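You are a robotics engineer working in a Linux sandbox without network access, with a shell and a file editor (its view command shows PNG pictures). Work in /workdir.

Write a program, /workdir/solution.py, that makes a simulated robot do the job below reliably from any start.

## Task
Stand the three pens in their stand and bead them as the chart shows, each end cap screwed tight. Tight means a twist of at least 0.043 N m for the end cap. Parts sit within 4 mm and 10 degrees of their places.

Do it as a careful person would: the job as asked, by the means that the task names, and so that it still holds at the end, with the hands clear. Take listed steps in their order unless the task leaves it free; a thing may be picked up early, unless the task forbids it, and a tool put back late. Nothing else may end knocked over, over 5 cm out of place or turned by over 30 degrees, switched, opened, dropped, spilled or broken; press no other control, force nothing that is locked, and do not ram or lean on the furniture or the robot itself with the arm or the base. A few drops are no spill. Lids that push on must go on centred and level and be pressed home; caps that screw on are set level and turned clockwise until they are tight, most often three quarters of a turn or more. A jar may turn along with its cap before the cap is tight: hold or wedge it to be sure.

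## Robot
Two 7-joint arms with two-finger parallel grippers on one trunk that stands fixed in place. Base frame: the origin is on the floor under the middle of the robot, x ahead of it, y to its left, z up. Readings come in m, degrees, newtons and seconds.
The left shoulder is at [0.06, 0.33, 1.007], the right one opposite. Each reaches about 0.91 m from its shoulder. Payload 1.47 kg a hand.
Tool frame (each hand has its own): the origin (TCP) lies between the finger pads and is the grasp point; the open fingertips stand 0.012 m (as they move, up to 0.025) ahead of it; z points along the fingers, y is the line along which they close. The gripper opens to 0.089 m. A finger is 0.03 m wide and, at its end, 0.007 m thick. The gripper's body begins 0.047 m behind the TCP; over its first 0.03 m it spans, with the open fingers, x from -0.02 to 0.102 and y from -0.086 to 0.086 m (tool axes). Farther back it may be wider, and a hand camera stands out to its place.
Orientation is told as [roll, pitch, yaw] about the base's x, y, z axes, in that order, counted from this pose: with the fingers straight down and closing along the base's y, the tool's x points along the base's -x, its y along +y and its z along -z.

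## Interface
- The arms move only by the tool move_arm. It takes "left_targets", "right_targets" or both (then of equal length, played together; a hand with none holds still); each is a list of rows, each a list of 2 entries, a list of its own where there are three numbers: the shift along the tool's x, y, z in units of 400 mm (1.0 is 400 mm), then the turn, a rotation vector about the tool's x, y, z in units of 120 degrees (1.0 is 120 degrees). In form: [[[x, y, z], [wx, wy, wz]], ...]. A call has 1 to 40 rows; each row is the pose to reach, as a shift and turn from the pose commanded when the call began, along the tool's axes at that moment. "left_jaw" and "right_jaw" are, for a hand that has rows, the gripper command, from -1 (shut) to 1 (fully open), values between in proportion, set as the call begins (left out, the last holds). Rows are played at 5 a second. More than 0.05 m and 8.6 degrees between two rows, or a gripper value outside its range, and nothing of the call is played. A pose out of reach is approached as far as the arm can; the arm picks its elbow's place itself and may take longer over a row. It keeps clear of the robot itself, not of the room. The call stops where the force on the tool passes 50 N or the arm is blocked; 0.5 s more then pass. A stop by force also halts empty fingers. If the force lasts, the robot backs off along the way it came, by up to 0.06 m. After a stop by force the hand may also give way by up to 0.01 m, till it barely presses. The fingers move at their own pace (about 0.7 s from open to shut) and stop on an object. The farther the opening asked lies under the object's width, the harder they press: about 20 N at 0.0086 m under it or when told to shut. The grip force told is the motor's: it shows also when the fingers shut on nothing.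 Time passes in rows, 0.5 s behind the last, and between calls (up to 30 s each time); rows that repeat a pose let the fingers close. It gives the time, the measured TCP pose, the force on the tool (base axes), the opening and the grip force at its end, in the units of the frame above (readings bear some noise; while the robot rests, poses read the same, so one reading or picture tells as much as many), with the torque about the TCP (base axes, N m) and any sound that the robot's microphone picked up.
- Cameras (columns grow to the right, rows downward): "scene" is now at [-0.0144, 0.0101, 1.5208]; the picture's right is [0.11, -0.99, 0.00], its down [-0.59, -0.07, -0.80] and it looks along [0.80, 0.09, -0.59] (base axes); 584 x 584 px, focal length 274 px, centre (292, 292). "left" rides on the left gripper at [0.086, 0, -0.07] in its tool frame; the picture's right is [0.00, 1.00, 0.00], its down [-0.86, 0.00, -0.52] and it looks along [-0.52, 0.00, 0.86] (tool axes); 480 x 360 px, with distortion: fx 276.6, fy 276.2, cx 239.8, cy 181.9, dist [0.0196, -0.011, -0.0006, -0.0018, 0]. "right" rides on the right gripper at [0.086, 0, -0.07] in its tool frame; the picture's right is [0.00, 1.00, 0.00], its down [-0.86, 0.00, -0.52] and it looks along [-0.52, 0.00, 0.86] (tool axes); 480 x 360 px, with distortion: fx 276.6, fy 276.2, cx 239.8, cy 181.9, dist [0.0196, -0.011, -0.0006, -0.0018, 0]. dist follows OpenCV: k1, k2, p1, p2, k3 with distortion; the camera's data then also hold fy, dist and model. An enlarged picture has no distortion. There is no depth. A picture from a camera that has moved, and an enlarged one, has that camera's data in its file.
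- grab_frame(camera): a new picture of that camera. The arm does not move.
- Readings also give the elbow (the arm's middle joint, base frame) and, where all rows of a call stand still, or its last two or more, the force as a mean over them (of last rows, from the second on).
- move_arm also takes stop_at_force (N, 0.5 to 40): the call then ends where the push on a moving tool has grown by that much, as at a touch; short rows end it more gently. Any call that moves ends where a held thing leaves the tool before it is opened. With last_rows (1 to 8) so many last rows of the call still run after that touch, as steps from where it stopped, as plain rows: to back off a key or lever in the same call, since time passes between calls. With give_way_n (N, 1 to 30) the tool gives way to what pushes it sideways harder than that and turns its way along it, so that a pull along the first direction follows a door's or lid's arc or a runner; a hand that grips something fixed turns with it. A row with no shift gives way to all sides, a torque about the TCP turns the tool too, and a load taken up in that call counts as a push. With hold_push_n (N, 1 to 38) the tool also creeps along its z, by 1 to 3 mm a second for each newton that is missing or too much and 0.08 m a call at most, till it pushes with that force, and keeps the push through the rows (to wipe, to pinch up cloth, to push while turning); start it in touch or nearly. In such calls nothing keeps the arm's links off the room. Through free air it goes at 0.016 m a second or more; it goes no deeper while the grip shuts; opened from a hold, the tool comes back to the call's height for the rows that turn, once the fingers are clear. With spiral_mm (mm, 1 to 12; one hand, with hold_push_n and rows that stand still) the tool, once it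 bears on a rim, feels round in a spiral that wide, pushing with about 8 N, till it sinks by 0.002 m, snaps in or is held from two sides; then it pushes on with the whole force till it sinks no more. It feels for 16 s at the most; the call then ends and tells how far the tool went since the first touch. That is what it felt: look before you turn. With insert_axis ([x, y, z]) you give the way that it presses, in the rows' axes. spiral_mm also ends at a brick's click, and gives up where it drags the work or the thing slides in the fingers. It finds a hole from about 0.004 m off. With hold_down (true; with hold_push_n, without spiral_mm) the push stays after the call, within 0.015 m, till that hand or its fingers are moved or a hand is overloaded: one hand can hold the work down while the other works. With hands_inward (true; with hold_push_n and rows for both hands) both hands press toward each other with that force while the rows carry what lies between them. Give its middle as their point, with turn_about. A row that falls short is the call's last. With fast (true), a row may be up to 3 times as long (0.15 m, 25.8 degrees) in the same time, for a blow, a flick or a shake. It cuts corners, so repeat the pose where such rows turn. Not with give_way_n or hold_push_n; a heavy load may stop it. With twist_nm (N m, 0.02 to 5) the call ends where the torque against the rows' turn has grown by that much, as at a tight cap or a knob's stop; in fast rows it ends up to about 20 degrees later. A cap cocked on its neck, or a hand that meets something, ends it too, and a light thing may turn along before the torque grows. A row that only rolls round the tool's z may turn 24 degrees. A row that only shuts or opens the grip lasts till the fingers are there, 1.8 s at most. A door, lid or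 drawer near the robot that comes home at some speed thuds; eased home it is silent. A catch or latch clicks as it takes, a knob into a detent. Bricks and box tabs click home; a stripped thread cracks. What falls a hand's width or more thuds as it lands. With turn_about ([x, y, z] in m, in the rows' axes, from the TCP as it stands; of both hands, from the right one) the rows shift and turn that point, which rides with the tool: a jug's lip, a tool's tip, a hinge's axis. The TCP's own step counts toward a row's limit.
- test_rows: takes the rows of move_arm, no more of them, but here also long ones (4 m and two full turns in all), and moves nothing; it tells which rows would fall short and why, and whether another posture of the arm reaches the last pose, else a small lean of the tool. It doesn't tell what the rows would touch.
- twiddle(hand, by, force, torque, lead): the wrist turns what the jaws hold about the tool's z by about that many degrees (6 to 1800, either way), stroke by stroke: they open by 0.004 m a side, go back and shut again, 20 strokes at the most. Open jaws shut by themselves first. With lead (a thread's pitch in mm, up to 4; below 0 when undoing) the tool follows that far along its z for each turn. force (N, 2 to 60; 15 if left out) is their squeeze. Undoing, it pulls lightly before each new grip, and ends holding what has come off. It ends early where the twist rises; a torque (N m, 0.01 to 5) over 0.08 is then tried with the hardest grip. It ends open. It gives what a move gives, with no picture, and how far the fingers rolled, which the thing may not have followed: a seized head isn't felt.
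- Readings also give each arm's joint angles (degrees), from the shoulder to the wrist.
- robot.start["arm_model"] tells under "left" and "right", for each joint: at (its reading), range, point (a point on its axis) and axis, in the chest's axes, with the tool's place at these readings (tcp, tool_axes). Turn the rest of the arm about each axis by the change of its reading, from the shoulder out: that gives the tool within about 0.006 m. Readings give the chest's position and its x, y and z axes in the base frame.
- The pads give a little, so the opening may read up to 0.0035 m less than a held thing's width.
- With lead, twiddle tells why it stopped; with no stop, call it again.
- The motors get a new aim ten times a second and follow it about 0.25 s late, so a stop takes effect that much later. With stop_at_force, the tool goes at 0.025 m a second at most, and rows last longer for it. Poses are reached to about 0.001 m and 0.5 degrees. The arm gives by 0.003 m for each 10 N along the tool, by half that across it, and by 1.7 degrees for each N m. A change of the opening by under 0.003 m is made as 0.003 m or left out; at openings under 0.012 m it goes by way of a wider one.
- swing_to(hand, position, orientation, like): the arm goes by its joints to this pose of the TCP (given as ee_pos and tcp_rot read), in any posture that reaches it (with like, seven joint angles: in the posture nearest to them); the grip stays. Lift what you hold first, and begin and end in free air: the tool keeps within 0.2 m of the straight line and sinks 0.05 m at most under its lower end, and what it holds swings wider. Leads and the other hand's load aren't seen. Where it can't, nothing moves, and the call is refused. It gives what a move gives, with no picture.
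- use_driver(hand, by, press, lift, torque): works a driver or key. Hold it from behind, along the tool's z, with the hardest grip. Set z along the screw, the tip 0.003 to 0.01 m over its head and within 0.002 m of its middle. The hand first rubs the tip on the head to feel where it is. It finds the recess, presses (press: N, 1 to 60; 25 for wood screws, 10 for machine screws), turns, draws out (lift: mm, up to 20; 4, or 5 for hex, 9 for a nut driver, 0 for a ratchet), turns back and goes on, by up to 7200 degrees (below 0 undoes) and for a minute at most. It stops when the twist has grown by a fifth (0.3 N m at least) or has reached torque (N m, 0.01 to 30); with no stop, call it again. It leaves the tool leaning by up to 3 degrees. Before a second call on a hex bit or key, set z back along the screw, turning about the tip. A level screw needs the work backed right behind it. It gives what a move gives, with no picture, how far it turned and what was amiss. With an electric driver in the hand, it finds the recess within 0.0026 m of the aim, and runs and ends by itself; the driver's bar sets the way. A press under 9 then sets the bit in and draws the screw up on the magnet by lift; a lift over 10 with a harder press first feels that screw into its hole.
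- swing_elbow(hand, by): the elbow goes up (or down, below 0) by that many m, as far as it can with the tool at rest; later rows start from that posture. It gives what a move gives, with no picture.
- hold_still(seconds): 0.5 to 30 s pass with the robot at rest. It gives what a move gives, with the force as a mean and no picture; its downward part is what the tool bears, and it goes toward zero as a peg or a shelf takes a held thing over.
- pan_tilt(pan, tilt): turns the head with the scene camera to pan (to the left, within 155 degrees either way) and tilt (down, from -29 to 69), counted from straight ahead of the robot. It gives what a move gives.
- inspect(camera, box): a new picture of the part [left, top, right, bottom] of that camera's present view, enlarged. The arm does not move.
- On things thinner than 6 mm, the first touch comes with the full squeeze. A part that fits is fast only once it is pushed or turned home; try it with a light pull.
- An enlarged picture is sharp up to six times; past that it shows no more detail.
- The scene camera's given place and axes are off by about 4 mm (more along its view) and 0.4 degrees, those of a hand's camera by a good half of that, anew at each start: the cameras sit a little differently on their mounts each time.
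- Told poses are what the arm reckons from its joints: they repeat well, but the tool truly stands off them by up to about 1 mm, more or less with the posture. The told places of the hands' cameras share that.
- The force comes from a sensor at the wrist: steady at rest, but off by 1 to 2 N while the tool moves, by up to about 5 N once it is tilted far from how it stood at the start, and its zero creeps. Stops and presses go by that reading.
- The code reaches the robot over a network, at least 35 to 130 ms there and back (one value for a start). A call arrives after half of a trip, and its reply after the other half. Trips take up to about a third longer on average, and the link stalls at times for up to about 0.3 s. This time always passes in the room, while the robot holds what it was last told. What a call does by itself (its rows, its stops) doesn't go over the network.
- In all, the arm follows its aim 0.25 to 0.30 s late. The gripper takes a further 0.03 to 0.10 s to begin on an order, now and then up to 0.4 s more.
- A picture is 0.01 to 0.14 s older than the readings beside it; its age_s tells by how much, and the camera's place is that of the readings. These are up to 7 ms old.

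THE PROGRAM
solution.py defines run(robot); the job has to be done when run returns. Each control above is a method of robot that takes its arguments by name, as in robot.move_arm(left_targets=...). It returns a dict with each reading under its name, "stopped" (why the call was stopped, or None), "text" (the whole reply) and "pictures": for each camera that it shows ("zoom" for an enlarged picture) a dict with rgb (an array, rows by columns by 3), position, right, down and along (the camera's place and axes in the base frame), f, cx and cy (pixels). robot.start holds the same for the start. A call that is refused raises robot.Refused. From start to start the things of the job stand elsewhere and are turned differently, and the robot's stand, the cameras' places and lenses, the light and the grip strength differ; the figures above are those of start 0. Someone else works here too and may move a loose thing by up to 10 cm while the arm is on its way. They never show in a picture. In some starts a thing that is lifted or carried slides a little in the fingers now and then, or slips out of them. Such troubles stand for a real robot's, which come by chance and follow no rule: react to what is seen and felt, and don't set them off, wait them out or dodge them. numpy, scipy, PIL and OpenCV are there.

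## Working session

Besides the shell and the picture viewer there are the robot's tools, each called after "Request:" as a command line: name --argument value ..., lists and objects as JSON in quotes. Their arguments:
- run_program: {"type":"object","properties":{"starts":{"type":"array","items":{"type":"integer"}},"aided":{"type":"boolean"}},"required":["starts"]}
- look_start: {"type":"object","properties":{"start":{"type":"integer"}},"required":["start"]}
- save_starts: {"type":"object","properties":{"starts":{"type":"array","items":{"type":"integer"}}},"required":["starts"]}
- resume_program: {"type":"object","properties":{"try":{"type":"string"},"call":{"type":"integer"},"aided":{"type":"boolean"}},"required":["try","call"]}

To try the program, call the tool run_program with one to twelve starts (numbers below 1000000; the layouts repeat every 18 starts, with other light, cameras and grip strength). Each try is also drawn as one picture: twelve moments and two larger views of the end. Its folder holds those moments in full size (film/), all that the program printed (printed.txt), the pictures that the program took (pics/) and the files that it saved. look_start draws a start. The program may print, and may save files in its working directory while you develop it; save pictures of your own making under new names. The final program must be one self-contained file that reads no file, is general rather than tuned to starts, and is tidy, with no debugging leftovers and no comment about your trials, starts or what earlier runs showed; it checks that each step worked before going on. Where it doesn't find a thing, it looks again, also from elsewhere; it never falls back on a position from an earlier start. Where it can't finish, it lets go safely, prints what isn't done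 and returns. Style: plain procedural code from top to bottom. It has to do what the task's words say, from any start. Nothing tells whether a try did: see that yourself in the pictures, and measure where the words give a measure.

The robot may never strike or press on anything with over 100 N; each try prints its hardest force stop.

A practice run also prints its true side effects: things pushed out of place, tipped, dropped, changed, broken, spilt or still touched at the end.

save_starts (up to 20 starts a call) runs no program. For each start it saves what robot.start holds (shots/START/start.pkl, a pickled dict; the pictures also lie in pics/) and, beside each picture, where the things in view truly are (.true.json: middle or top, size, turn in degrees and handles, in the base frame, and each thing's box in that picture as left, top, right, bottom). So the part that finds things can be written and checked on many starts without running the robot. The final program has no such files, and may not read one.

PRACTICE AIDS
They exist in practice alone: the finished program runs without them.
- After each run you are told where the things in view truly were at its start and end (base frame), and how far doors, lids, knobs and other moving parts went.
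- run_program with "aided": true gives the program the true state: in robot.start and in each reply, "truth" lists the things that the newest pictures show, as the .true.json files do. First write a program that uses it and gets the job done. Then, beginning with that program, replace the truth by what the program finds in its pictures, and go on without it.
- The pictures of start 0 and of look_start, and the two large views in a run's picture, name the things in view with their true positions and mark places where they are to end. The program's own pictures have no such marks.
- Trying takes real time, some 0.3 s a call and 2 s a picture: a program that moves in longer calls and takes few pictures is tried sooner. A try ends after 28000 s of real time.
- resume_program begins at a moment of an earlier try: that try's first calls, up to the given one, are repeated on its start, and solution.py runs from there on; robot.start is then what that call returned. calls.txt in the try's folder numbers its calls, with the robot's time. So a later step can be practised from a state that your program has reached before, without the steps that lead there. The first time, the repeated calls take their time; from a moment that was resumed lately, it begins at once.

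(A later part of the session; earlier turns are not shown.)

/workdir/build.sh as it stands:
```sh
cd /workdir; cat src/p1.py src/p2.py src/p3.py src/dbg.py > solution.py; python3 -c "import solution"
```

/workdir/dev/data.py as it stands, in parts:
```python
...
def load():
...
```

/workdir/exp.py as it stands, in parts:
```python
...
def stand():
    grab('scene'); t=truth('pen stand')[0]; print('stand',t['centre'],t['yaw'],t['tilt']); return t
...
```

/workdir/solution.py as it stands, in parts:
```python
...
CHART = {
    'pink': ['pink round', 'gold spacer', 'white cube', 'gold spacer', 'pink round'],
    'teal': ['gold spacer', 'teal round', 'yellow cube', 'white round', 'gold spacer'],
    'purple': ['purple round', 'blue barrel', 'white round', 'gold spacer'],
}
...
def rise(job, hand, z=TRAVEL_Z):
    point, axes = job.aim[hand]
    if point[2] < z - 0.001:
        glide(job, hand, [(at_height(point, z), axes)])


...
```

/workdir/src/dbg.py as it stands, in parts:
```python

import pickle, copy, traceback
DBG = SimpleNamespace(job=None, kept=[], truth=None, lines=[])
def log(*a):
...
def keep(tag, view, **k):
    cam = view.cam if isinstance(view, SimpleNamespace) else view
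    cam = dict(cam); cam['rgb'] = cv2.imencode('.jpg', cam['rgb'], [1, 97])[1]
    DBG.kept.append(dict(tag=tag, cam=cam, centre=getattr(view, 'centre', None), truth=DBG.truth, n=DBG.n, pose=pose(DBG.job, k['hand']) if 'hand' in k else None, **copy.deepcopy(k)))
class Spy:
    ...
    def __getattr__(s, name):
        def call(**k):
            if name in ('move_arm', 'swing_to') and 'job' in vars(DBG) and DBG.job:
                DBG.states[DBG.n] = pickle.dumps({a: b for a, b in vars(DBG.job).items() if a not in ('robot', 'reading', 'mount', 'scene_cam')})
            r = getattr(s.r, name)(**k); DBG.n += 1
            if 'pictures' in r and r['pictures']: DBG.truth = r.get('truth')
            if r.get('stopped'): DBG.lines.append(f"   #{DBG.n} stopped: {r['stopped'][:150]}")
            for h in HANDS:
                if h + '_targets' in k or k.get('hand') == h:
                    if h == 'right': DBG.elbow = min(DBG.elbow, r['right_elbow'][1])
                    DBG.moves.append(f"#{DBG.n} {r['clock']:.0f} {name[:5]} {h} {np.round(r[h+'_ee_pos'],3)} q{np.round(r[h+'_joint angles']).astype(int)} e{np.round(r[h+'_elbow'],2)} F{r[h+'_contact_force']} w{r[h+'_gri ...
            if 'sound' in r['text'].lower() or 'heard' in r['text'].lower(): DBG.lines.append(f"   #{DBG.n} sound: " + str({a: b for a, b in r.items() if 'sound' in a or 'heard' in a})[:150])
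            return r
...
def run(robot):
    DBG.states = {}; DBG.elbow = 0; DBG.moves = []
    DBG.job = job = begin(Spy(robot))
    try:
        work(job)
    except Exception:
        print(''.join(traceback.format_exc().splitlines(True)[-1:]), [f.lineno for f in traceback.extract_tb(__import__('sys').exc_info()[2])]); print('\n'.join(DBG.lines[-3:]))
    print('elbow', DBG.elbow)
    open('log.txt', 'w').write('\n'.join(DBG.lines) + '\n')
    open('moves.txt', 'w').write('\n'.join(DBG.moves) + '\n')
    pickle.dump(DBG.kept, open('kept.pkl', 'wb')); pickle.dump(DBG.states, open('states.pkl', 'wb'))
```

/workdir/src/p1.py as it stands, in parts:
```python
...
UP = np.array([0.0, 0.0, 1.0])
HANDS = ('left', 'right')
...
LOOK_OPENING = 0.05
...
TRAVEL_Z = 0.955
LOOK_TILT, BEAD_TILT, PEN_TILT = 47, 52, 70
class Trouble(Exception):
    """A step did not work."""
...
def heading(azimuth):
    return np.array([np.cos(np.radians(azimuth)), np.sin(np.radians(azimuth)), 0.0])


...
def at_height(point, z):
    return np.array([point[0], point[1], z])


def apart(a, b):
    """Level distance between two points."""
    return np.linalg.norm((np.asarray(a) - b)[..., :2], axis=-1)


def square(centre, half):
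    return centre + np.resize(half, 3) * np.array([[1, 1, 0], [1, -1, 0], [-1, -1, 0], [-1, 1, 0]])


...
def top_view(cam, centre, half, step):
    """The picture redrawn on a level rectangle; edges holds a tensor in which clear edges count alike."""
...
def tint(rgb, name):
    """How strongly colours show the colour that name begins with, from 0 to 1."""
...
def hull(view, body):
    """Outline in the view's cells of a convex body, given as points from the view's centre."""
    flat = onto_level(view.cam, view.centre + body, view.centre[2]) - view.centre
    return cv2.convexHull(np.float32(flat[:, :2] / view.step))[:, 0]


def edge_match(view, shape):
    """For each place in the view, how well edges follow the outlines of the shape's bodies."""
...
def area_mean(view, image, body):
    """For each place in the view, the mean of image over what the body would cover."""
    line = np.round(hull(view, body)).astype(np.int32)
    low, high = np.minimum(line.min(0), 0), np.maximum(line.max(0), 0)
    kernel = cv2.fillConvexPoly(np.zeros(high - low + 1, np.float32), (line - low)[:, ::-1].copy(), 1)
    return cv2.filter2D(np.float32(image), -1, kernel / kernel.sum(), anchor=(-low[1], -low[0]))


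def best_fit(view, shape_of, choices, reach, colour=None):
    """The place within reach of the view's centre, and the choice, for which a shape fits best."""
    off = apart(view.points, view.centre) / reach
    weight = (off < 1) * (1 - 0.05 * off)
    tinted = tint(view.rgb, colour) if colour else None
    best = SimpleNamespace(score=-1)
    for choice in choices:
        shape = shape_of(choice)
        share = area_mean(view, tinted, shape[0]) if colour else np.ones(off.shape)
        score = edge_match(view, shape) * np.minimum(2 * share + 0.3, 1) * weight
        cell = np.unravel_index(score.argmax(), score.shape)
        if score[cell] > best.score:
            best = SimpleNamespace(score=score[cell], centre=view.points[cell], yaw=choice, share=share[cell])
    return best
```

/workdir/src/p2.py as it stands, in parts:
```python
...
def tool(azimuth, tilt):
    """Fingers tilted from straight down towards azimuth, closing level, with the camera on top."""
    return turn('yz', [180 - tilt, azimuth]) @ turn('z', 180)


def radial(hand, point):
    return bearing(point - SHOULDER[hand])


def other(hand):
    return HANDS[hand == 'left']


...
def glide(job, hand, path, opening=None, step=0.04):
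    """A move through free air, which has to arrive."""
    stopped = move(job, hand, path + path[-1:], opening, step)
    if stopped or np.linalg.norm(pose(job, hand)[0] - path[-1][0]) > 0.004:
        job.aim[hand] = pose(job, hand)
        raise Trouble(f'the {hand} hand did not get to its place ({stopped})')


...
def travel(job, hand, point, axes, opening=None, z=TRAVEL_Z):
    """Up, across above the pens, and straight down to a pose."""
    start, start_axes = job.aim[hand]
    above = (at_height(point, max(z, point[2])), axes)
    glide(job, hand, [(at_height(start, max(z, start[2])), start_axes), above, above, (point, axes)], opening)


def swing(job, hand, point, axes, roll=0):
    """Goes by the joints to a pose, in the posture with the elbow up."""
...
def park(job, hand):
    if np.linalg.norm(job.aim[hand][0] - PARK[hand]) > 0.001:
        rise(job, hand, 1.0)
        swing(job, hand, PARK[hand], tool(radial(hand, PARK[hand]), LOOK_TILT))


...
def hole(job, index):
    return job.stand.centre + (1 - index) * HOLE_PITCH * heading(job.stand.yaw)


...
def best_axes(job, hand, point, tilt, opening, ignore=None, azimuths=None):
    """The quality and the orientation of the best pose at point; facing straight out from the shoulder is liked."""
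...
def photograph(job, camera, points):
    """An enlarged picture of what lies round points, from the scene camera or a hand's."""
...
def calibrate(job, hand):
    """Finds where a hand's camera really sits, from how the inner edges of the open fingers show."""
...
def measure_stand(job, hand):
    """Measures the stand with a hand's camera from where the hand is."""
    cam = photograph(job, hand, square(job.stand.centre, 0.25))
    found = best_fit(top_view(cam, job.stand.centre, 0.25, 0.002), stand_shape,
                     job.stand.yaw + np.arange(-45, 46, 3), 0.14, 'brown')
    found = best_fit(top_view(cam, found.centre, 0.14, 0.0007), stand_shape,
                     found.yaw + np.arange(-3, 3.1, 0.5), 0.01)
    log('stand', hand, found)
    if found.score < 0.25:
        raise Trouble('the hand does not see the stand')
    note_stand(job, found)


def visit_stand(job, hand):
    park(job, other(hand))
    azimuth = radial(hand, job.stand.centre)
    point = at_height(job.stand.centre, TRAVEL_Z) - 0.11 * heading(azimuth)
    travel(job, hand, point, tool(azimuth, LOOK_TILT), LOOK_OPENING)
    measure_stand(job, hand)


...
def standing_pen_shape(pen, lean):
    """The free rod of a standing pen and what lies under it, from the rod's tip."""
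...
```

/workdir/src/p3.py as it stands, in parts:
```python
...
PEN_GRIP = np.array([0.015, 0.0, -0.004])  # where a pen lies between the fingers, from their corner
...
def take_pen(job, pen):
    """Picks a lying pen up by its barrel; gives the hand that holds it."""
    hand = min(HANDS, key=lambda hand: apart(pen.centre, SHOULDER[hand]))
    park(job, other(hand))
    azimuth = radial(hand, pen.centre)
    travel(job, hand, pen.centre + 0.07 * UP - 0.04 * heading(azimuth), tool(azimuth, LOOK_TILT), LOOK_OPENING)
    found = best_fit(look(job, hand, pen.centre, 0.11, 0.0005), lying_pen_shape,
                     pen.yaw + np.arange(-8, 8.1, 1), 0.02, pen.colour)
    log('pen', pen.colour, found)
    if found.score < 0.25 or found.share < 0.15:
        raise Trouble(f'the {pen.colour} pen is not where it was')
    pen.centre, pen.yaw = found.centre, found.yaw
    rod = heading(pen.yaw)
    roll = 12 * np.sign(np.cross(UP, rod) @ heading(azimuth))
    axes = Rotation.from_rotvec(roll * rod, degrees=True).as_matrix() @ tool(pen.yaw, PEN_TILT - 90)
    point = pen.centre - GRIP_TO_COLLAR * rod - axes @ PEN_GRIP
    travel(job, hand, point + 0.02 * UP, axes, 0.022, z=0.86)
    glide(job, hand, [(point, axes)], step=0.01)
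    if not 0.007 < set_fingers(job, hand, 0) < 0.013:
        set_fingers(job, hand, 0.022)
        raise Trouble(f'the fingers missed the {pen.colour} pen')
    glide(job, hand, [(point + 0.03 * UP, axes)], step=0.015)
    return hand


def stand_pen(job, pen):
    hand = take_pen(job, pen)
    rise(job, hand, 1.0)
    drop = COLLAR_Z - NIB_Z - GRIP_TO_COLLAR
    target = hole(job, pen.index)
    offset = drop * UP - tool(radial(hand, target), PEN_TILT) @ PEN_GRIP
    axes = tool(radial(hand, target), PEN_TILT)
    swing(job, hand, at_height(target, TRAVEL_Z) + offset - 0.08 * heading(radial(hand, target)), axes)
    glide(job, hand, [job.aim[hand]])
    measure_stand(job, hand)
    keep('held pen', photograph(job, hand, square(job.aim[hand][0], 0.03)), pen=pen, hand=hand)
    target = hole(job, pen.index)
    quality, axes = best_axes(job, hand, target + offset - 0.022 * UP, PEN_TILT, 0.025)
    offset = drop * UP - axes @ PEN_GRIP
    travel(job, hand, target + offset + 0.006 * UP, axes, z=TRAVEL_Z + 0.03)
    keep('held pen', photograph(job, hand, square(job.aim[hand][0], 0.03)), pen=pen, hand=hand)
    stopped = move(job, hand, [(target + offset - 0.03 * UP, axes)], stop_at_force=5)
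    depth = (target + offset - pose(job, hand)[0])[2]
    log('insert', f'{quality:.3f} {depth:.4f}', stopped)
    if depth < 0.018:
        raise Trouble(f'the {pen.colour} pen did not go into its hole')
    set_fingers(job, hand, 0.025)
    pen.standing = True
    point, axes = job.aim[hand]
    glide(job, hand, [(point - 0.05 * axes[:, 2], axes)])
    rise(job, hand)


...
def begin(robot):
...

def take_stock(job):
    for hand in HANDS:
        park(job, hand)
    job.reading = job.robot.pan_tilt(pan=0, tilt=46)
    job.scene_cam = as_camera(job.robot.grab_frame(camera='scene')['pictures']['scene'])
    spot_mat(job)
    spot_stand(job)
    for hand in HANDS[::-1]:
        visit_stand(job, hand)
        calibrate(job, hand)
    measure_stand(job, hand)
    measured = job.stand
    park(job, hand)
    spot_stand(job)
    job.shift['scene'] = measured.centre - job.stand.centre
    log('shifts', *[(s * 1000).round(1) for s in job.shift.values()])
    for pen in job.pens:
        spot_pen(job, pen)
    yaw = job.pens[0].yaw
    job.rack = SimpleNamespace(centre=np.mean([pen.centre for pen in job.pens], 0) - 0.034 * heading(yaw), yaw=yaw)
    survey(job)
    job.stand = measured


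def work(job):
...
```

View /workdir/pics/m.png

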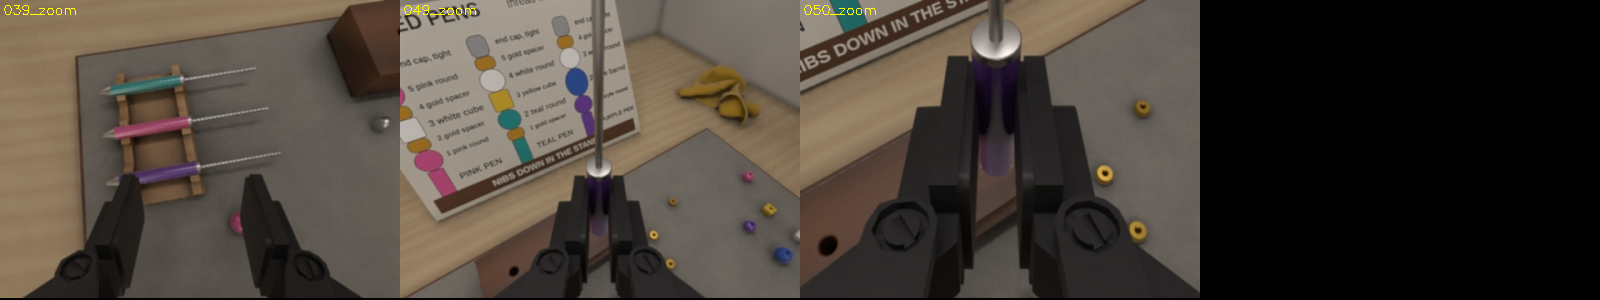

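```bash
cd /workdir; python3 - <<'E'
s=open('src/p2.py').read()
s=s.replace("""    if found.score < 0.25:
        raise Trouble('the hand does not see the stand')""","""    if found.score < 0.38:
        raise Trouble('the hand does not see the stand')""")
s=s.replace("""def visit_stand(job, hand):
    park(job, other(hand))
    azimuth = radial(hand, job.stand.centre)
    point = at_height(job.stand.centre, TRAVEL_Z) - 0.11 * heading(azimuth)
    travel(job, hand, point, tool(azimuth, LOOK_TILT), LOOK_OPENING)
    measure_stand(job, hand)
""","""def stand_outlook(job, hand, z):
    azimuth = radial(hand, job.stand.centre)
    return at_height(job.stand.centre, z) - 0.13 * heading(azimuth), tool(azimuth, LOOK_TILT)


def visit_stand(job, hand):
    park(job, other(hand))
    travel(job, hand, *stand_outlook(job, hand, TRAVEL_Z), LOOK_OPENING)
    if not job.shifts[hand]:
        calibrate(job, hand)
    measure_stand(job, hand)
""")
open('src/p2.py','w').write(s)
s=open('src/p3.py').read()
s=s.replace("""    target = hole(job, pen.index)
    offset = drop * UP - tool(radial(hand, target), PEN_TILT) @ PEN_GRIP
    axes = tool(radial(hand, target), PEN_TILT)
    swing(job, hand, at_height(target, TRAVEL_Z) + offset - 0.08 * heading(radial(hand, target)), axes)
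    glide(job, hand, [job.aim[hand]])
    measure_stand(job, hand)
    keep('held pen', photograph(job, hand, square(job.aim[hand][0], 0.03)), pen=pen, hand=hand)
    target = hole(job, pen.index)
    quality, axes = best_axes(job, hand, target + offset - 0.022 * UP, PEN_TILT, 0.025)
""","""    swing(job, hand, *stand_outlook(job, hand, 0.99))
    glide(job, hand, [job.aim[hand]])
    measure_stand(job, hand)
    target = hole(job, pen.index)
    offset = drop * UP - tool(radial(hand, target), PEN_TILT) @ PEN_GRIP
    quality, axes = best_axes(job, hand, target + offset - 0.022 * UP, PEN_TILT, 0.025)
    if quality < 0.002:
        raise Trouble(f'the hole for the {pen.colour} pen is out of reach')
""").replace("""    for hand in HANDS[::-1]:
        visit_stand(job, hand)
        calibrate(job, hand)
    measure_stand(job, hand)
""","""    for hand in HANDS[::-1]:
        visit_stand(job, hand)
""").replace("""    keep('held pen', photograph(job, hand, square(job.aim[hand][0], 0.03)), pen=pen, hand=hand)
""","""    keep('held pen', photograph(job, hand, square(job.aim[hand][0], 0.03)), pen=pen, hand=hand)
    keep('near stand', photograph(job, hand, square(job.stand.centre, 0.12)), pen=pen, hand=hand, stand=job.stand)
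""")
open('src/p3.py','w').write(s)
E
sh build.sh
```

```text
(no output)
```

Request:
run_program --starts '[38,42]' --aided true

```text
start 38: the program ran to its end; ended at 82 s after 53 calls; force stops 0; side effects: pen teal is still touched; picture: runs/018_start38/film.png
truly, at the start (base frame, m): pen stand middle [0.798, -0.018, 0.771], turned -90.0 degrees; pink pen middle [0.753, 0.262, 0.771], turned 0.0 degrees; pink round bead middle [0.758, -0.328, 0.758], turned -79.0 degrees; gold spacer bead middle [0.579, 0.369, 0.754], turned 133.0 degrees; white cube bead middle [0.621, -0.333, 0.757], turned -90.0 degrees; gold spacer bead middle [0.798, -0.186, 0.754], turned -138.0 degrees; pink round bead middle [0.549, 0.148, 0.748], turned 101.0 degrees; teal pen middle [0.797, 0.262, 0.771], turned 0.0 degrees; gold spacer bead middle [0.703, -0.167, 0.754], turned -157.0 degrees; teal round bead middle [0.591, 0.319, 0.758], turned -80.0 degrees; yellow cube bead middle [0.673, -0.333, 0.757], turned -90.0 degrees; white round bead middle [0.656, -0.174, 0.758], turned 129.0 degrees; gold spacer bead middle [0.663, -0.128, 0.754], turned -48.0 degrees; purple pen middle [0.709, 0.262, 0.771], turned 0.0 degrees; purple round bead middle [0.673, -0.283, 0.758], turned -90.0 degrees; blue barrel bead middle [0.621, -0.283, 0.762], turned -90.0 degrees
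truly, at the end (base frame, m): pen stand middle [0.798, -0.018, 0.771], turned -90.0 degrees; pink pen middle [0.752, 0.262, 0.771], turned 0.0 degrees; pink round bead middle [0.758, -0.328, 0.758], turned -79.0 degrees; gold spacer bead middle [0.579, 0.369, 0.754], turned 133.0 degrees; white cube bead middle [0.621, -0.333, 0.757], turned -90.0 degrees; gold spacer bead middle [0.798, -0.186, 0.754], turned -138.0 degrees; pink round bead middle [0.549, 0.148, 0.748], turned 101.0 degrees; teal pen middle [0.794, 0.263, 0.963], turned 179.0 degrees; gold spacer bead middle [0.703, -0.167, 0.754], turned -157.0 degrees; teal round bead middle [0.591, 0.319, 0.758], turned -80.0 degrees; yellow cube bead middle [0.673, -0.333, 0.757], turned -90.0 degrees; white round bead middle [0.656, -0.174, 0.758], turned 129.0 degrees; gold spacer bead middle [0.663, -0.128, 0.754], turned -48.0 degrees; purple pen middle [0.796, -0.082, 0.833], turned -50.0 degrees; purple round bead middle [0.673, -0.283, 0.758], turned -90.0 degrees; blue barrel bead middle [0.621, -0.283, 0.762], turned -90.0 degrees
<run_path>.Trouble: the left hand did not get to its place (None)
 [838, 798, 588, 274, 263]
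57 #39 stand left [ [798.  -17.3] y90.0 t0 s0.63 c1.00]
63 #43 insert 0.010 0.0298 None
71 #48 pen teal [ [795.5 258. ] y270.0 t0 s0.59 c0.61]
elbow -0.325

start 42: the program ran to its end; ended at 80 s after 54 calls; force stops 0; side effects: pen teal is still touched; picture: runs/018_start42/film.png
truly, at the start (base frame, m): pen stand middle [0.798, -0.068, 0.771], turned -90.0 degrees; pink pen middle [0.753, 0.212, 0.771], turned 0.0 degrees; pink round bead middle [0.732, -0.412, 0.758], turned 65.0 degrees; gold spacer bead middle [0.612, 0.141, 0.754], turned -163.0 degrees; white cube bead middle [0.621, -0.383, 0.757], turned -90.0 degrees; gold spacer bead middle [0.699, -0.19, 0.754], turned 112.0 degrees; pink round bead middle [0.657, 0.181, 0.758], turned 13.0 degrees; teal pen middle [0.797, 0.212, 0.771], turned 0.0 degrees; gold spacer bead middle [0.615, -0.196, 0.754], turned -76.0 degrees; teal round bead middle [0.537, 0.139, 0.748], turned 18.0 degrees; yellow cube bead middle [0.673, -0.383, 0.757], turned -90.0 degrees; white round bead middle [0.654, -0.184, 0.758], turned 146.0 degrees; gold spacer bead middle [0.743, -0.197, 0.754], turned 178.0 degrees; purple pen middle [0.709, 0.212, 0.771], turned 0.0 degrees; purple round bead middle [0.673, -0.333, 0.758], turned -90.0 degrees; blue barrel bead middle [0.621, -0.333, 0.762], turned -90.0 degrees
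truly, at the end (base frame, m): pen stand middle [0.798, -0.068, 0.771], turned -90.0 degrees; pink pen middle [0.752, 0.213, 0.771], turned 0.0 degrees; pink round bead middle [0.732, -0.412, 0.758], turned 65.0 degrees; gold spacer bead middle [0.612, 0.141, 0.754], turned -163.0 degrees; white cube bead middle [0.621, -0.383, 0.757], turned -90.0 degrees; gold spacer bead middle [0.699, -0.19, 0.754], turned 112.0 degrees; pink round bead middle [0.657, 0.181, 0.758], turned 13.0 degrees; teal pen middle [0.794, 0.213, 0.922], turned -177.0 degrees; gold spacer bead middle [0.615, -0.196, 0.754], turned -76.0 degrees; teal round bead middle [0.537, 0.139, 0.748], turned 18.0 degrees; yellow cube bead middle [0.673, -0.383, 0.757], turned -90.0 degrees; white round bead middle [0.654, -0.184, 0.758], turned 146.0 degrees; gold spacer bead middle [0.743, -0.197, 0.754], turned 178.0 degrees; purple pen middle [0.8, -0.134, 0.833], turned -42.0 degrees; purple round bead middle [0.673, -0.333, 0.758], turned -90.0 degrees; blue barrel bead middle [0.621, -0.333, 0.762], turned -90.0 degrees
<run_path>.Trouble: the left hand did not get to its place (None)
 [838, 798, 588, 274, 263]
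56 #40 stand left [ [797.6 -67.3] y90.0 t0 s0.50 c1.00]
62 #44 insert 0.010 0.0295 None
70 #49 pen teal [ [795.5 208.5] y270.0 t0 s0.62 c0.42]
elbow -0.488
```

```bash
cd /workdir; python3 - <<'E'
s=open('src/p3.py').read()
s=s.replace("""    glide(job, hand, [(point + 0.03 * UP, axes)], step=0.015)
    return hand
""","""    glide(job, hand, [(point + 0.03 * UP, axes)], step=0.015)
    back = -0.06 * heading(azimuth)
    glide(job, hand, [(point + back + 0.1 * UP, axes), (at_height(point + 2 * back, 0.99), tool(azimuth, LOOK_TILT))])
    return hand
""").replace("""    rise(job, hand, 1.0)
    drop""","    drop").replace("""    swing(job, hand, *stand_outlook(job, hand, 0.99))
    glide(job, hand, [job.aim[hand]])
""","""    glide(job, hand, [stand_outlook(job, hand, 0.99)])
""").replace("""    take_stock(job)
    for pen in job.pens[::-1]:
        stand_pen(job, pen)
    for pen in job.pens:
        for kind in CHART[pen.colour]:
""","""    if not job.parts:
        take_stock(job)
    for pen in job.pens[::-1]:
        if not pen.standing:
            stand_pen(job, pen)
    for pen in job.pens:
        for kind in CHART[pen.colour][len(pen.beads):]:
""")
open('src/p3.py','w').write(s)
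s=open('src/dbg.py').read()
s=s.replace("""                DBG.states[DBG.n] = pickle.dumps({a: b for a, b in vars(DBG.job).items() if a not in ('robot', 'reading', 'mount', 'scene_cam')})""",
"""                small = lambda c: {**c, 'rgb': np.zeros(c['rgb'].shape[:2] + (0,))}
                st = {a: b for a, b in vars(DBG.job).items() if a not in ('robot', 'reading')}
                st['mount'] = {h: small(c) for h, c in st['mount'].items()}
                if 'scene_cam' in st: st['scene_cam'] = small(st['scene_cam'])
                DBG.states[DBG.n] = pickle.dumps(st)""")
s=s.replace("""    DBG.job = job = begin(Spy(robot))
    try:
        work(job)
""","""    if RESUME:
        DBG.job = job = SimpleNamespace(robot=Spy(robot), reading=robot.start, **pickle.loads(RESUME[1])); DBG.n = RESUME[0]
        if 'left_ee_pos' not in job.reading: job.reading = job.robot.hold_still(seconds=0.5)
    else:
        DBG.job = job = begin(Spy(robot))
    try:
        (TEST or work)(job)
""").replace("import pickle, copy, traceback","import pickle, copy, traceback\nRESUME = TEST = None")
open('src/dbg.py','w').write(s)
E
cat > build.sh <<'E'
# build.sh [test.py|-] [rundir call]
cd /workdir; cat src/p[0-9].py src/dbg.py > solution.py
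if [ -n "$1" ] && [ "$1" != - ]; then cat $1 >> solution.py; fi
if [ -n "$2" ]; then python3 -c "
import pickle; s=pickle.load(open('$2/states.pkl','rb')); print('RESUME = (%d, %r)'%($3, s[min(k for k in s if k>=$3)]))" >> solution.py; fi
python3 -c "import solution"
E
sh build.sh
```

```text
(no output)
```

Request:
run_program --starts '[38,42,36]' --aided true

```text
start 38: the program ran to its end; ended at 156 s after 99 calls; force stops 0; side effects: pen round pink is still touched; picture: runs/019_start38/film.png
truly, at the start (base frame, m): pen stand middle [0.798, -0.018, 0.771], turned -90.0 degrees; pink pen middle [0.753, 0.262, 0.771], turned 0.0 degrees; pink round bead middle [0.758, -0.328, 0.758], turned -79.0 degrees; gold spacer bead middle [0.579, 0.369, 0.754], turned 133.0 degrees; white cube bead middle [0.621, -0.333, 0.757], turned -90.0 degrees; gold spacer bead middle [0.798, -0.186, 0.754], turned -138.0 degrees; pink round bead middle [0.549, 0.148, 0.748], turned 101.0 degrees; teal pen middle [0.797, 0.262, 0.771], turned 0.0 degrees; gold spacer bead middle [0.703, -0.167, 0.754], turned -157.0 degrees; teal round bead middle [0.591, 0.319, 0.758], turned -80.0 degrees; yellow cube bead middle [0.673, -0.333, 0.757], turned -90.0 degrees; white round bead middle [0.656, -0.174, 0.758], turned 129.0 degrees; gold spacer bead middle [0.663, -0.128, 0.754], turned -48.0 degrees; purple pen middle [0.709, 0.262, 0.771], turned 0.0 degrees; purple round bead middle [0.673, -0.283, 0.758], turned -90.0 degrees; blue barrel bead middle [0.621, -0.283, 0.762], turned -90.0 degrees
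truly, at the end (base frame, m): pen stand middle [0.798, -0.018, 0.771], turned -90.0 degrees; pink pen middle [0.798, 0.048, 0.833], turned -31.0 degrees; pink round bead middle [0.797, 0.047, 0.919], turned -52.0 degrees; gold spacer bead middle [0.579, 0.369, 0.754], turned 133.0 degrees; white cube bead middle [0.621, -0.333, 0.757], turned -90.0 degrees; pink round bead middle [0.549, 0.148, 0.748], turned 101.0 degrees; teal pen middle [0.798, -0.018, 0.833], turned -42.0 degrees; teal round bead middle [0.591, 0.319, 0.758], turned -80.0 degrees; yellow cube bead middle [0.673, -0.333, 0.757], turned -90.0 degrees; white round bead middle [0.656, -0.174, 0.758], turned 129.0 degrees; purple pen middle [0.796, -0.082, 0.833], turned -47.0 degrees; purple round bead middle [0.673, -0.283, 0.758], turned -90.0 degrees; blue barrel bead middle [0.621, -0.283, 0.762], turned -90.0 degrees; white round bead middle [0.648, 0.146, 0.758], turned 164.0 degrees; end cap middle [0.624, 0.081, 0.757], turned 132.0 degrees; end cap middle [0.705, -0.009, 0.757], turned -118.0 degrees
<run_path>.Trouble: missed
 [849, 803, 751]
152 #97 held 0.61 [-0.1  0.4]
   #99 stopped: stopped in row 2 (right hand): the force on the tool changed by as much as was asked; the commanded pose now lies on the row's line, as far along as t
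156 #99 thread pink round 0.010 0.032 -0.0002 stopped in row 2 (right hand): the force on the tool changed by as muc [-1.5, -2.0, 3.4]
elbow -0.3248

start 42: the program ran to its end; ended at 342 s after 224 calls; force stops 0; side effects: pen spacer gold is still touched; picture: runs/019_start42/film.png
truly, at the start (base frame, m): pen stand middle [0.798, -0.068, 0.771], turned -90.0 degrees; pink pen middle [0.753, 0.212, 0.771], turned 0.0 degrees; pink round bead middle [0.732, -0.412, 0.758], turned 65.0 degrees; gold spacer bead middle [0.612, 0.141, 0.754], turned -163.0 degrees; white cube bead middle [0.621, -0.383, 0.757], turned -90.0 degrees; gold spacer bead middle [0.699, -0.19, 0.754], turned 112.0 degrees; pink round bead middle [0.657, 0.181, 0.758], turned 13.0 degrees; teal pen middle [0.797, 0.212, 0.771], turned 0.0 degrees; gold spacer bead middle [0.615, -0.196, 0.754], turned -76.0 degrees; teal round bead middle [0.537, 0.139, 0.748], turned 18.0 degrees; yellow cube bead middle [0.673, -0.383, 0.757], turned -90.0 degrees; white round bead middle [0.654, -0.184, 0.758], turned 146.0 degrees; gold spacer bead middle [0.743, -0.197, 0.754], turned 178.0 degrees; purple pen middle [0.709, 0.212, 0.771], turned 0.0 degrees; purple round bead middle [0.673, -0.333, 0.758], turned -90.0 degrees; blue barrel bead middle [0.621, -0.333, 0.762], turned -90.0 degrees
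truly, at the end (base frame, m): pen stand middle [0.798, -0.068, 0.771], turned -90.0 degrees; pink pen middle [0.797, -0.002, 0.833], turned -36.0 degrees; pink round bead middle [0.797, -0.003, 0.896], turned 96.0 degrees; gold spacer bead middle [0.801, -0.067, 0.915], turned -172.0 degrees; white cube bead middle [0.798, -0.003, 0.871], turned -66.0 degrees; gold spacer bead middle [0.797, -0.002, 0.883], turned 132.0 degrees; pink round bead middle [0.797, -0.002, 0.846], turned 3.0 degrees; teal pen middle [0.801, -0.068, 0.833], turned -45.0 degrees; gold spacer bead middle [0.615, -0.196, 0.754], turned -76.0 degrees; teal round bead middle [0.537, 0.139, 0.748], turned 18.0 degrees; yellow cube bead middle [0.673, -0.383, 0.757], turned -90.0 degrees; white round bead middle [0.654, -0.184, 0.758], turned 146.0 degrees; gold spacer bead middle [0.743, -0.197, 0.754], turned 178.0 degrees; purple pen middle [0.799, -0.132, 0.833], turned -45.0 degrees; purple round bead middle [0.673, -0.333, 0.758], turned -90.0 degrees; blue barrel bead middle [0.621, -0.333, 0.762], turned -90.0 degrees
<run_path>.Trouble: missed
 [849, 803, 751]
338 #222 held 0.67 [-0.5  0.4]
   #224 stopped: stopped in row 2 (left hand): the force on the tool changed by as much as was asked; the commanded pose now lies on the row's line, as far along as th
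342 #224 thread gold spacer 0.010 0.032 0.0006 stopped in row 2 (left hand): the force on the tool changed by as much [-0.1, 0.1, 1.0]
elbow -0.488

start 36: the program ran to its end; ended at 158 s after 101 calls; force stops 0; side effects: pen round pink is still touched; picture: runs/019_start36/film.png
truly, at the start (base frame, m): pen stand middle [0.798, 0.082, 0.771], turned -90.0 degrees; pink pen middle [0.753, 0.362, 0.771], turned 0.0 degrees; pink round bead middle [0.753, -0.263, 0.758], turned 171.0 degrees; gold spacer bead middle [0.58, 0.356, 0.754], turned -146.0 degrees; white cube bead middle [0.621, -0.233, 0.757], turned -90.0 degrees; gold spacer bead middle [0.623, -0.092, 0.754], turned 70.0 degrees; pink round bead middle [0.58, 0.432, 0.758], turned 97.0 degrees; teal pen middle [0.797, 0.362, 0.771], turned 0.0 degrees; gold spacer bead middle [0.672, -0.081, 0.754], turned -6.0 degrees; teal round bead middle [0.662, 0.261, 0.758], turned 120.0 degrees; yellow cube bead middle [0.673, -0.233, 0.757], turned -90.0 degrees; white round bead middle [0.64, -0.059, 0.758], turned -6.0 degrees; gold spacer bead middle [0.673, -0.133, 0.754], turned -90.0 degrees; purple pen middle [0.709, 0.362, 0.771], turned 0.0 degrees; purple round bead middle [0.673, -0.183, 0.758], turned -90.0 degrees; blue barrel bead middle [0.621, -0.183, 0.762], turned -90.0 degrees
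truly, at the end (base frame, m): pen stand middle [0.798, 0.082, 0.771], turned -90.0 degrees; pink pen middle [0.799, 0.148, 0.833], turned -34.0 degrees; pink round bead middle [0.798, 0.146, 0.919], turned -167.0 degrees; gold spacer bead middle [0.58, 0.356, 0.754], turned -146.0 degrees; pink round bead middle [0.58, 0.432, 0.758], turned 97.0 degrees; teal pen middle [0.796, 0.082, 0.833], turned -22.0 degrees; teal round bead middle [0.662, 0.261, 0.758], turned 120.0 degrees; purple pen middle [0.798, 0.017, 0.833], turned -36.0 degrees; white round bead middle [0.662, 0.327, 0.758], turned 101.0 degrees; end cap middle [0.704, 0.173, 0.757], turned -137.0 degrees; pen bead board middle [0.713, 0.082, 0.745], turned -90.0 degrees; pen chart middle [1.052, 0.132, 0.873], turned -92.0 degrees; pen rest middle [0.753, 0.392, 0.761], turned -90.0 degrees
<run_path>.Trouble: missed
 [849, 803, 751]
155 #99 held 0.64 [ 0.5 -0.3]
   #101 stopped: stopped in row 2 (right hand): the force on the tool changed by as much as was asked; the commanded pose now lies on the row's line, as far along as t
158 #101 thread pink round 0.010 0.032 -0.0002 stopped in row 2 (right hand): the force on the tool changed by as muc [0.3, 0.5, 0.7]
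elbow -0.3919
```

```bash
cd /workdir; grep -h -E "tip|held|thread" runs/019_start38/log.txt runs/019_start36/log.txt | cut -c1-90; grep -E "tip|held|thread" runs/019_start42/log.txt | cut -c1-70 | awk '{printf "%s%s",$0,(NR%2?" | ":"\n")}'; cat > dev/kept.py <<'E'
import pickle,cv2,numpy as np,sys,glob
sys.path.insert(0,'/workdir')
def kept(pat,*tags):
    out=[]
    for d in sorted(glob.glob(f'/workdir/runs/{pat}/kept.pkl')):
        for e in pickle.load(open(d,'rb')):
            if e['tag'] in tags: e['run']=d.split('/')[-2]; e['cam']['rgb']=cv2.imdecode(e['cam']['rgb'],1); out.append(e)
    return out
def sheet(ims,cols,name='m',W=None):
    ims=[np.uint8(np.clip(i,0,255)) for i in ims]
    if W: ims=[cv2.resize(i,(W,W*ims[0].shape[0]//ims[0].shape[1]),interpolation=cv2.INTER_AREA) for i in ims]
    while len(ims)%cols: ims.append(ims[0]*0)
    cv2.imwrite(f'/workdir/pics/{name}.png',np.vstack([np.hstack(ims[i:i+cols]) for i in range(0,len(ims),cols)])[...,::-1])
E
python3 - <<'E'
import sys; sys.path.insert(0,'/workdir/dev')
from kept import *
K=kept('019_start3*','tip','held')+kept('019_start42','tip','held')[6:18]+kept('019_start42','tip','held')[24:]
sheet([e['cam']['rgb'] for e in K],6,W=320)
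E
```

```text
144 #88 tip pink 0 [-2.2 -1. ] [-3. -3.] 0.65
146 #90 tip pink 0 [-2.4  0.2] [-4.  0.] 0.65
148 #92 tip pink 0 [-1.8 -1.2] [-3. -3.] 0.60
150 #94 tip pink 0 [-0.6 -0.2] [0. 0.] 0.55
152 #96 tip pink 0 [-2. -1.] [-3. -3.] 0.62
152 #97 held 0.61 [-0.1  0.4]
156 #99 thread pink round 0.010 0.032 -0.0002 stopped in row 2 (right hand): the force on 
146 #90 tip pink 0 [-2.  -1.2] [-3. -3.] 0.69
148 #92 tip pink 0 [-1.   0.2] [0. 0.] 0.71
150 #94 tip pink 0 [-0.6 -1.8] [-0. -4.] 0.63
153 #96 tip pink 0 [0.6 0. ] [4. 0.] 0.53
155 #98 tip pink 0 [-2.  -1.2] [-3. -3.] 0.65
155 #99 held 0.64 [ 0.5 -0.3]
158 #101 thread pink round 0.010 0.032 -0.0002 stopped in row 2 (right hand): the force on
142 #87 tip pink 0 [-1.6 -0.2] [0. 0.] 0.66 | 144 #89 tip pink 0 [-1.2 -0.2] [0. 0.] 0.61
147 #91 tip pink 0 [-3.  -0.2] [-4.  0.] 0.67 | 149 #93 tip pink 0 [-1.2 -0.4] [0. 0.] 0.49
151 #95 tip pink 0 [-1.4 -0.2] [0. 0.] 0.62 | 151 #96 held 0.65 [ 1.1 -0.2]
157 #98 thread pink round 0.010 0.072 0.0714 None [-0.2, 0.1, 0.3] | 176 #111 tip pink 1 [-0.8  0. ] [0. 0.] 0.58
178 #113 tip pink 1 [-2.2 -0.2] [-4.  0.] 0.56 | 180 #115 tip pink 1 [-1.8 -0.8] [-3. -3.] 0.54
182 #117 tip pink 1 [-1.8 -0.6] [-3. -3.] 0.45 | 184 #119 tip pink 1 [-2.  -0.8] [-3. -3.] 0.54
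184 #120 held 0.69 [1.  0.4] | 189 #122 thread gold spacer 0.010 0.043 0.0423 None [0.6, 0.1, 1.2]
240 #148 tip pink 2 [-2.4  0.4] [-4.  0.] 0.65 | 242 #150 tip pink 2 [-2.6  0.6] [-4.  0.] 0.60
244 #152 tip pink 2 [-2.6  0.4] [-4.  0.] 0.59 | 247 #154 tip pink 2 [-2.4  0.2] [-3. -3.] 0.51
248 #156 tip pink 2 [-2.8  0.2] [-4.  0.] 0.60 | 248 #157 held 0.49 [0.3 0.7]
253 #159 thread white cube 0.010 0.043 0.0422 None [0.6, -0.2, 1.4] | 269 #169 tip pink 3 [-2.4  0.2] [-4.  0.] 0.65
271 #171 tip pink 3 [-3.   0.6] [-4.  0.] 0.57 | 273 #173 tip pink 3 [-2.4 -0.6] [0. 0.] 0.53
275 #175 tip pink 3 [-2.2  0.2] [0. 0.] 0.60 | 277 #177 tip pink 3 [-2.4  0.2] [0. 0.] 0.51
277 #178 held 0.70 [0.6 0.6] | 282 #180 thread gold spacer 0.010 0.031 0.0303 None [0.7, -0.5, 1.6]
298 #190 tip pink 4 [-2.8  0. ] [-4.  0.] 0.65 | 301 #192 tip pink 4 [-2.8  0.6] [-3.  3.] 0.62
303 #194 tip pink 4 [-2.8 -0.2] [-4.  0.] 0.61 | 305 #196 tip pink 4 [-2.8  0.6] [-3.  3.] 0.65
307 #198 tip pink 4 [-2.6  0.4] [-4.  0.] 0.62 | 307 #199 held 0.65 [0.2 0.7]
311 #201 thread pink round 0.010 0.022 0.0217 None [0.6, -0.1, 1.4] | 330 #213 tip teal 0 [0.2 0.4] [3. 3.] 0.69
332 #215 tip teal 0 [0.8 0.8] [3. 3.] 0.53 | 334 #217 tip teal 0 [ 0.8 -1.2] [4. 0.] 0.69
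337 #219 tip teal 0 [-0.4  0.4] [0. 4.] 0.66 | 338 #221 tip teal 0 [-0.6  0.8] [0. 4.] 0.65
338 #222 held 0.67 [-0.5  0.4] | 342 #224 thread gold spacer 0.010 0.032 0.0006 stopped in row 2 (left 
```

View /workdir/pics/m.png

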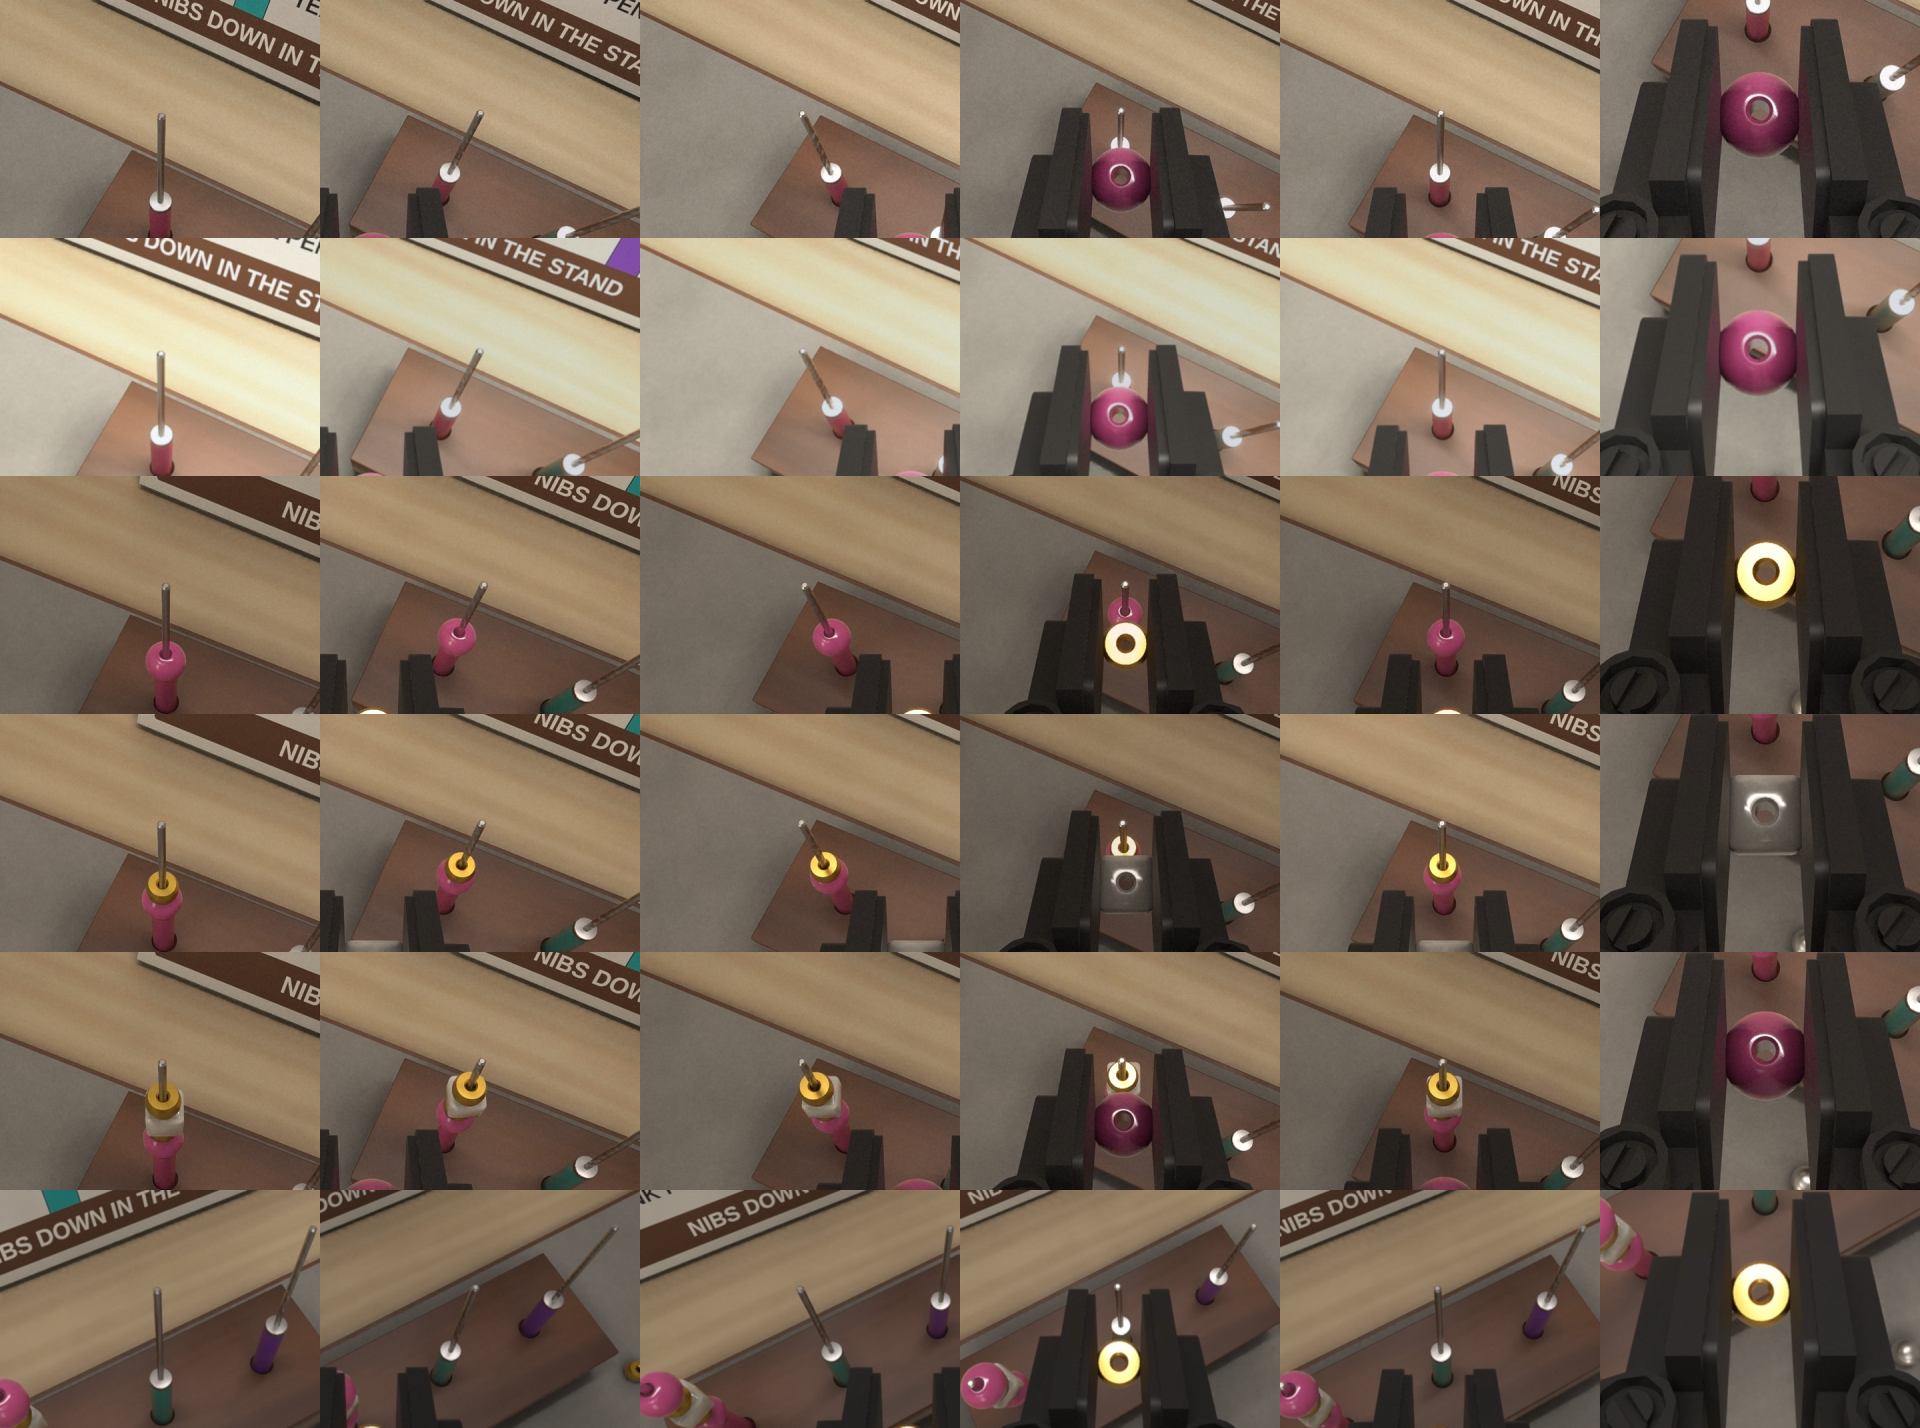

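```bash
cd /workdir; python3 - <<'E'
s=open('src/p1.py').read()
i=s.index('def best_fit')
s=s[:i]+'''def best_fit(view, shape_of, choices, reach, colour=None, also=()):
    """The place within reach of the view's centre, and the choice, for which a shape fits best.

    Views in also show the same square from elsewhere and count as well.
    """
    off = apart(view.points, view.centre) / reach
    weight = (off < 1) * (1 - 0.03 * off)
    tinted = tint(view.rgb, colour) if colour else None
    best = SimpleNamespace(score=-1)
    for choice in choices:
        shape = shape_of(choice)
        share = area_mean(view, tinted, shape[0]) if colour else np.ones(off.shape)
        score = np.mean([edge_match(each, shape) for each in (view, *also)], 0)
        score *= np.minimum(2 * share + 0.3, 1) * weight
        cell = np.unravel_index(score.argmax(), score.shape)
        if score[cell] > best.score:
            best = SimpleNamespace(score=score[cell], centre=view.points[cell], yaw=choice, share=share[cell])
    return best
'''
open('src/p1.py','w').write(s)
E
sh build.sh; cat > dev/t_tip.py <<'E'
import sys,time; sys.path.insert(0,'/workdir/dev')
from kept import *; from solution import *
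np.set_printoptions(suppress=True,precision=1)
K=kept('019_*','tip')
def fit(es,rodonly=False):
    pen=es[0]['pen']; c=es[0]['plumb']; lean=np.zeros(3)
    for half,step,reach,d in ((0.04,0.0004,0.015,0.003),(0.028,0.0002,0.003,0.001)):
        V=[top_view(e['cam'],c,half,step) for e in es]
        f=best_fit(V[0],lambda l:standing_pen_shape(pen,l)[:1 if rodonly else 2],[lean+d*np.array([a,b,0]) for a in (-1,0,1) for b in (-1,0,1)],reach,also=V[1:])
        c,lean=f.centre,f.yaw
    return f
for i in range(0,len(K),5):
    es=K[i:i+5]; t0=time.time(); a=fit(es[1:3]); t=time.time()-t0; b=fit(es,True); c=fit(es[1:3],True); P=es[0]['plumb']
    tr=[t for t in es[0]['truth'] if t['name']==es[0]['pen'].colour+' pen']
    print(es[0]['run'],len(es[0]['pen'].beads),'two',(a.centre-P)[:2]*1000,a.yaw[:2]*1000,'%.2f'%a.score,'rod2',(c.centre-P)[:2]*1000,'%.2f'%c.score,'rod5',(b.centre-P)[:2]*1000,b.yaw[:2]*1000,'%.1fs'%t,(tr[0]['centre']-P)[:2]*1000 if tr else '')
E
python3 dev/t_tip.py
```

```text
019_start36 0 two [0.6 0. ] [3. 0.] 0.56 rod2 [0.4 0. ] 0.58 rod5 [0.4 0. ] [2. 0.] 0.4s [-0.3  0.7]
019_start38 0 two [-1.  0.] [0. 0.] 0.56 rod2 [-1.2 -0.2] 0.56 rod5 [-1.6 -0.6] [-2. -2.] 0.4s [ 0.  -1.3]
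019_start42 0 two [-1.2  0.2] [1. 1.] 0.58 rod2 [-1.2  0.2] 0.56 rod5 [-2.  0.] [-1.  1.] 0.4s [-1.1 -0.7]
019_start42 1 two [-2.2 -0.6] [-3. -2.] 0.52 rod2 [-2.  -0.2] 0.54 rod5 [-2.2 -0.4] [-3. -1.] 0.4s [-1.1 -0.7]
019_start42 2 two [-2.4  0.6] [-2.  0.] 0.59 rod2 [-2.6  0.8] 0.48 rod5 [-2.8  0.6] [-2.  2.] 0.4s [-1.1  0.3]
019_start42 3 two [-2.  0.] [-1. -2.] 0.48 rod2 [-2.   0.2] 0.51 rod5 [-2.4  0.2] [-4. -2.] 0.4s [-1.1  0.3]
019_start42 4 two [-2.8  0.6] [-2.  2.] 0.59 rod2 [-2.4  0.4] 0.50 rod5 [-2.6  0.2] [-1. -2.] 0.4s [-2.1  0.3]
019_start42 0 two [ 1.  -1.8] [ 3. -2.] 0.48 rod2 [ 2.4 -1. ] 0.51 rod5 [ 2.4 -0.8] [3. 2.] 0.4s [ 1.3 -0.7]
```

```bash
cd /workdir; cat >> dev/t_tip.py <<'E'
ims=[]
for i in (0,5,10,35,30):
    es=K[i:i+5]; f=fit(es[1:3],True)
    for e in es:
        v=top_view(e['cam'],f.centre,0.014,0.0001); im=v.rgb.copy(); n=len(im)//2
        for b in standing_pen_shape(e['pen'],f.yaw): cv2.polylines(im,[np.int32(hull(v,b)[:,::-1]+n)],True,(0,255,0))
        ims.append(im[::-1,::-1])
sheet(ims,5)
E
python3 dev/t_tip.py >/dev/null
```

```text
(no output)
```

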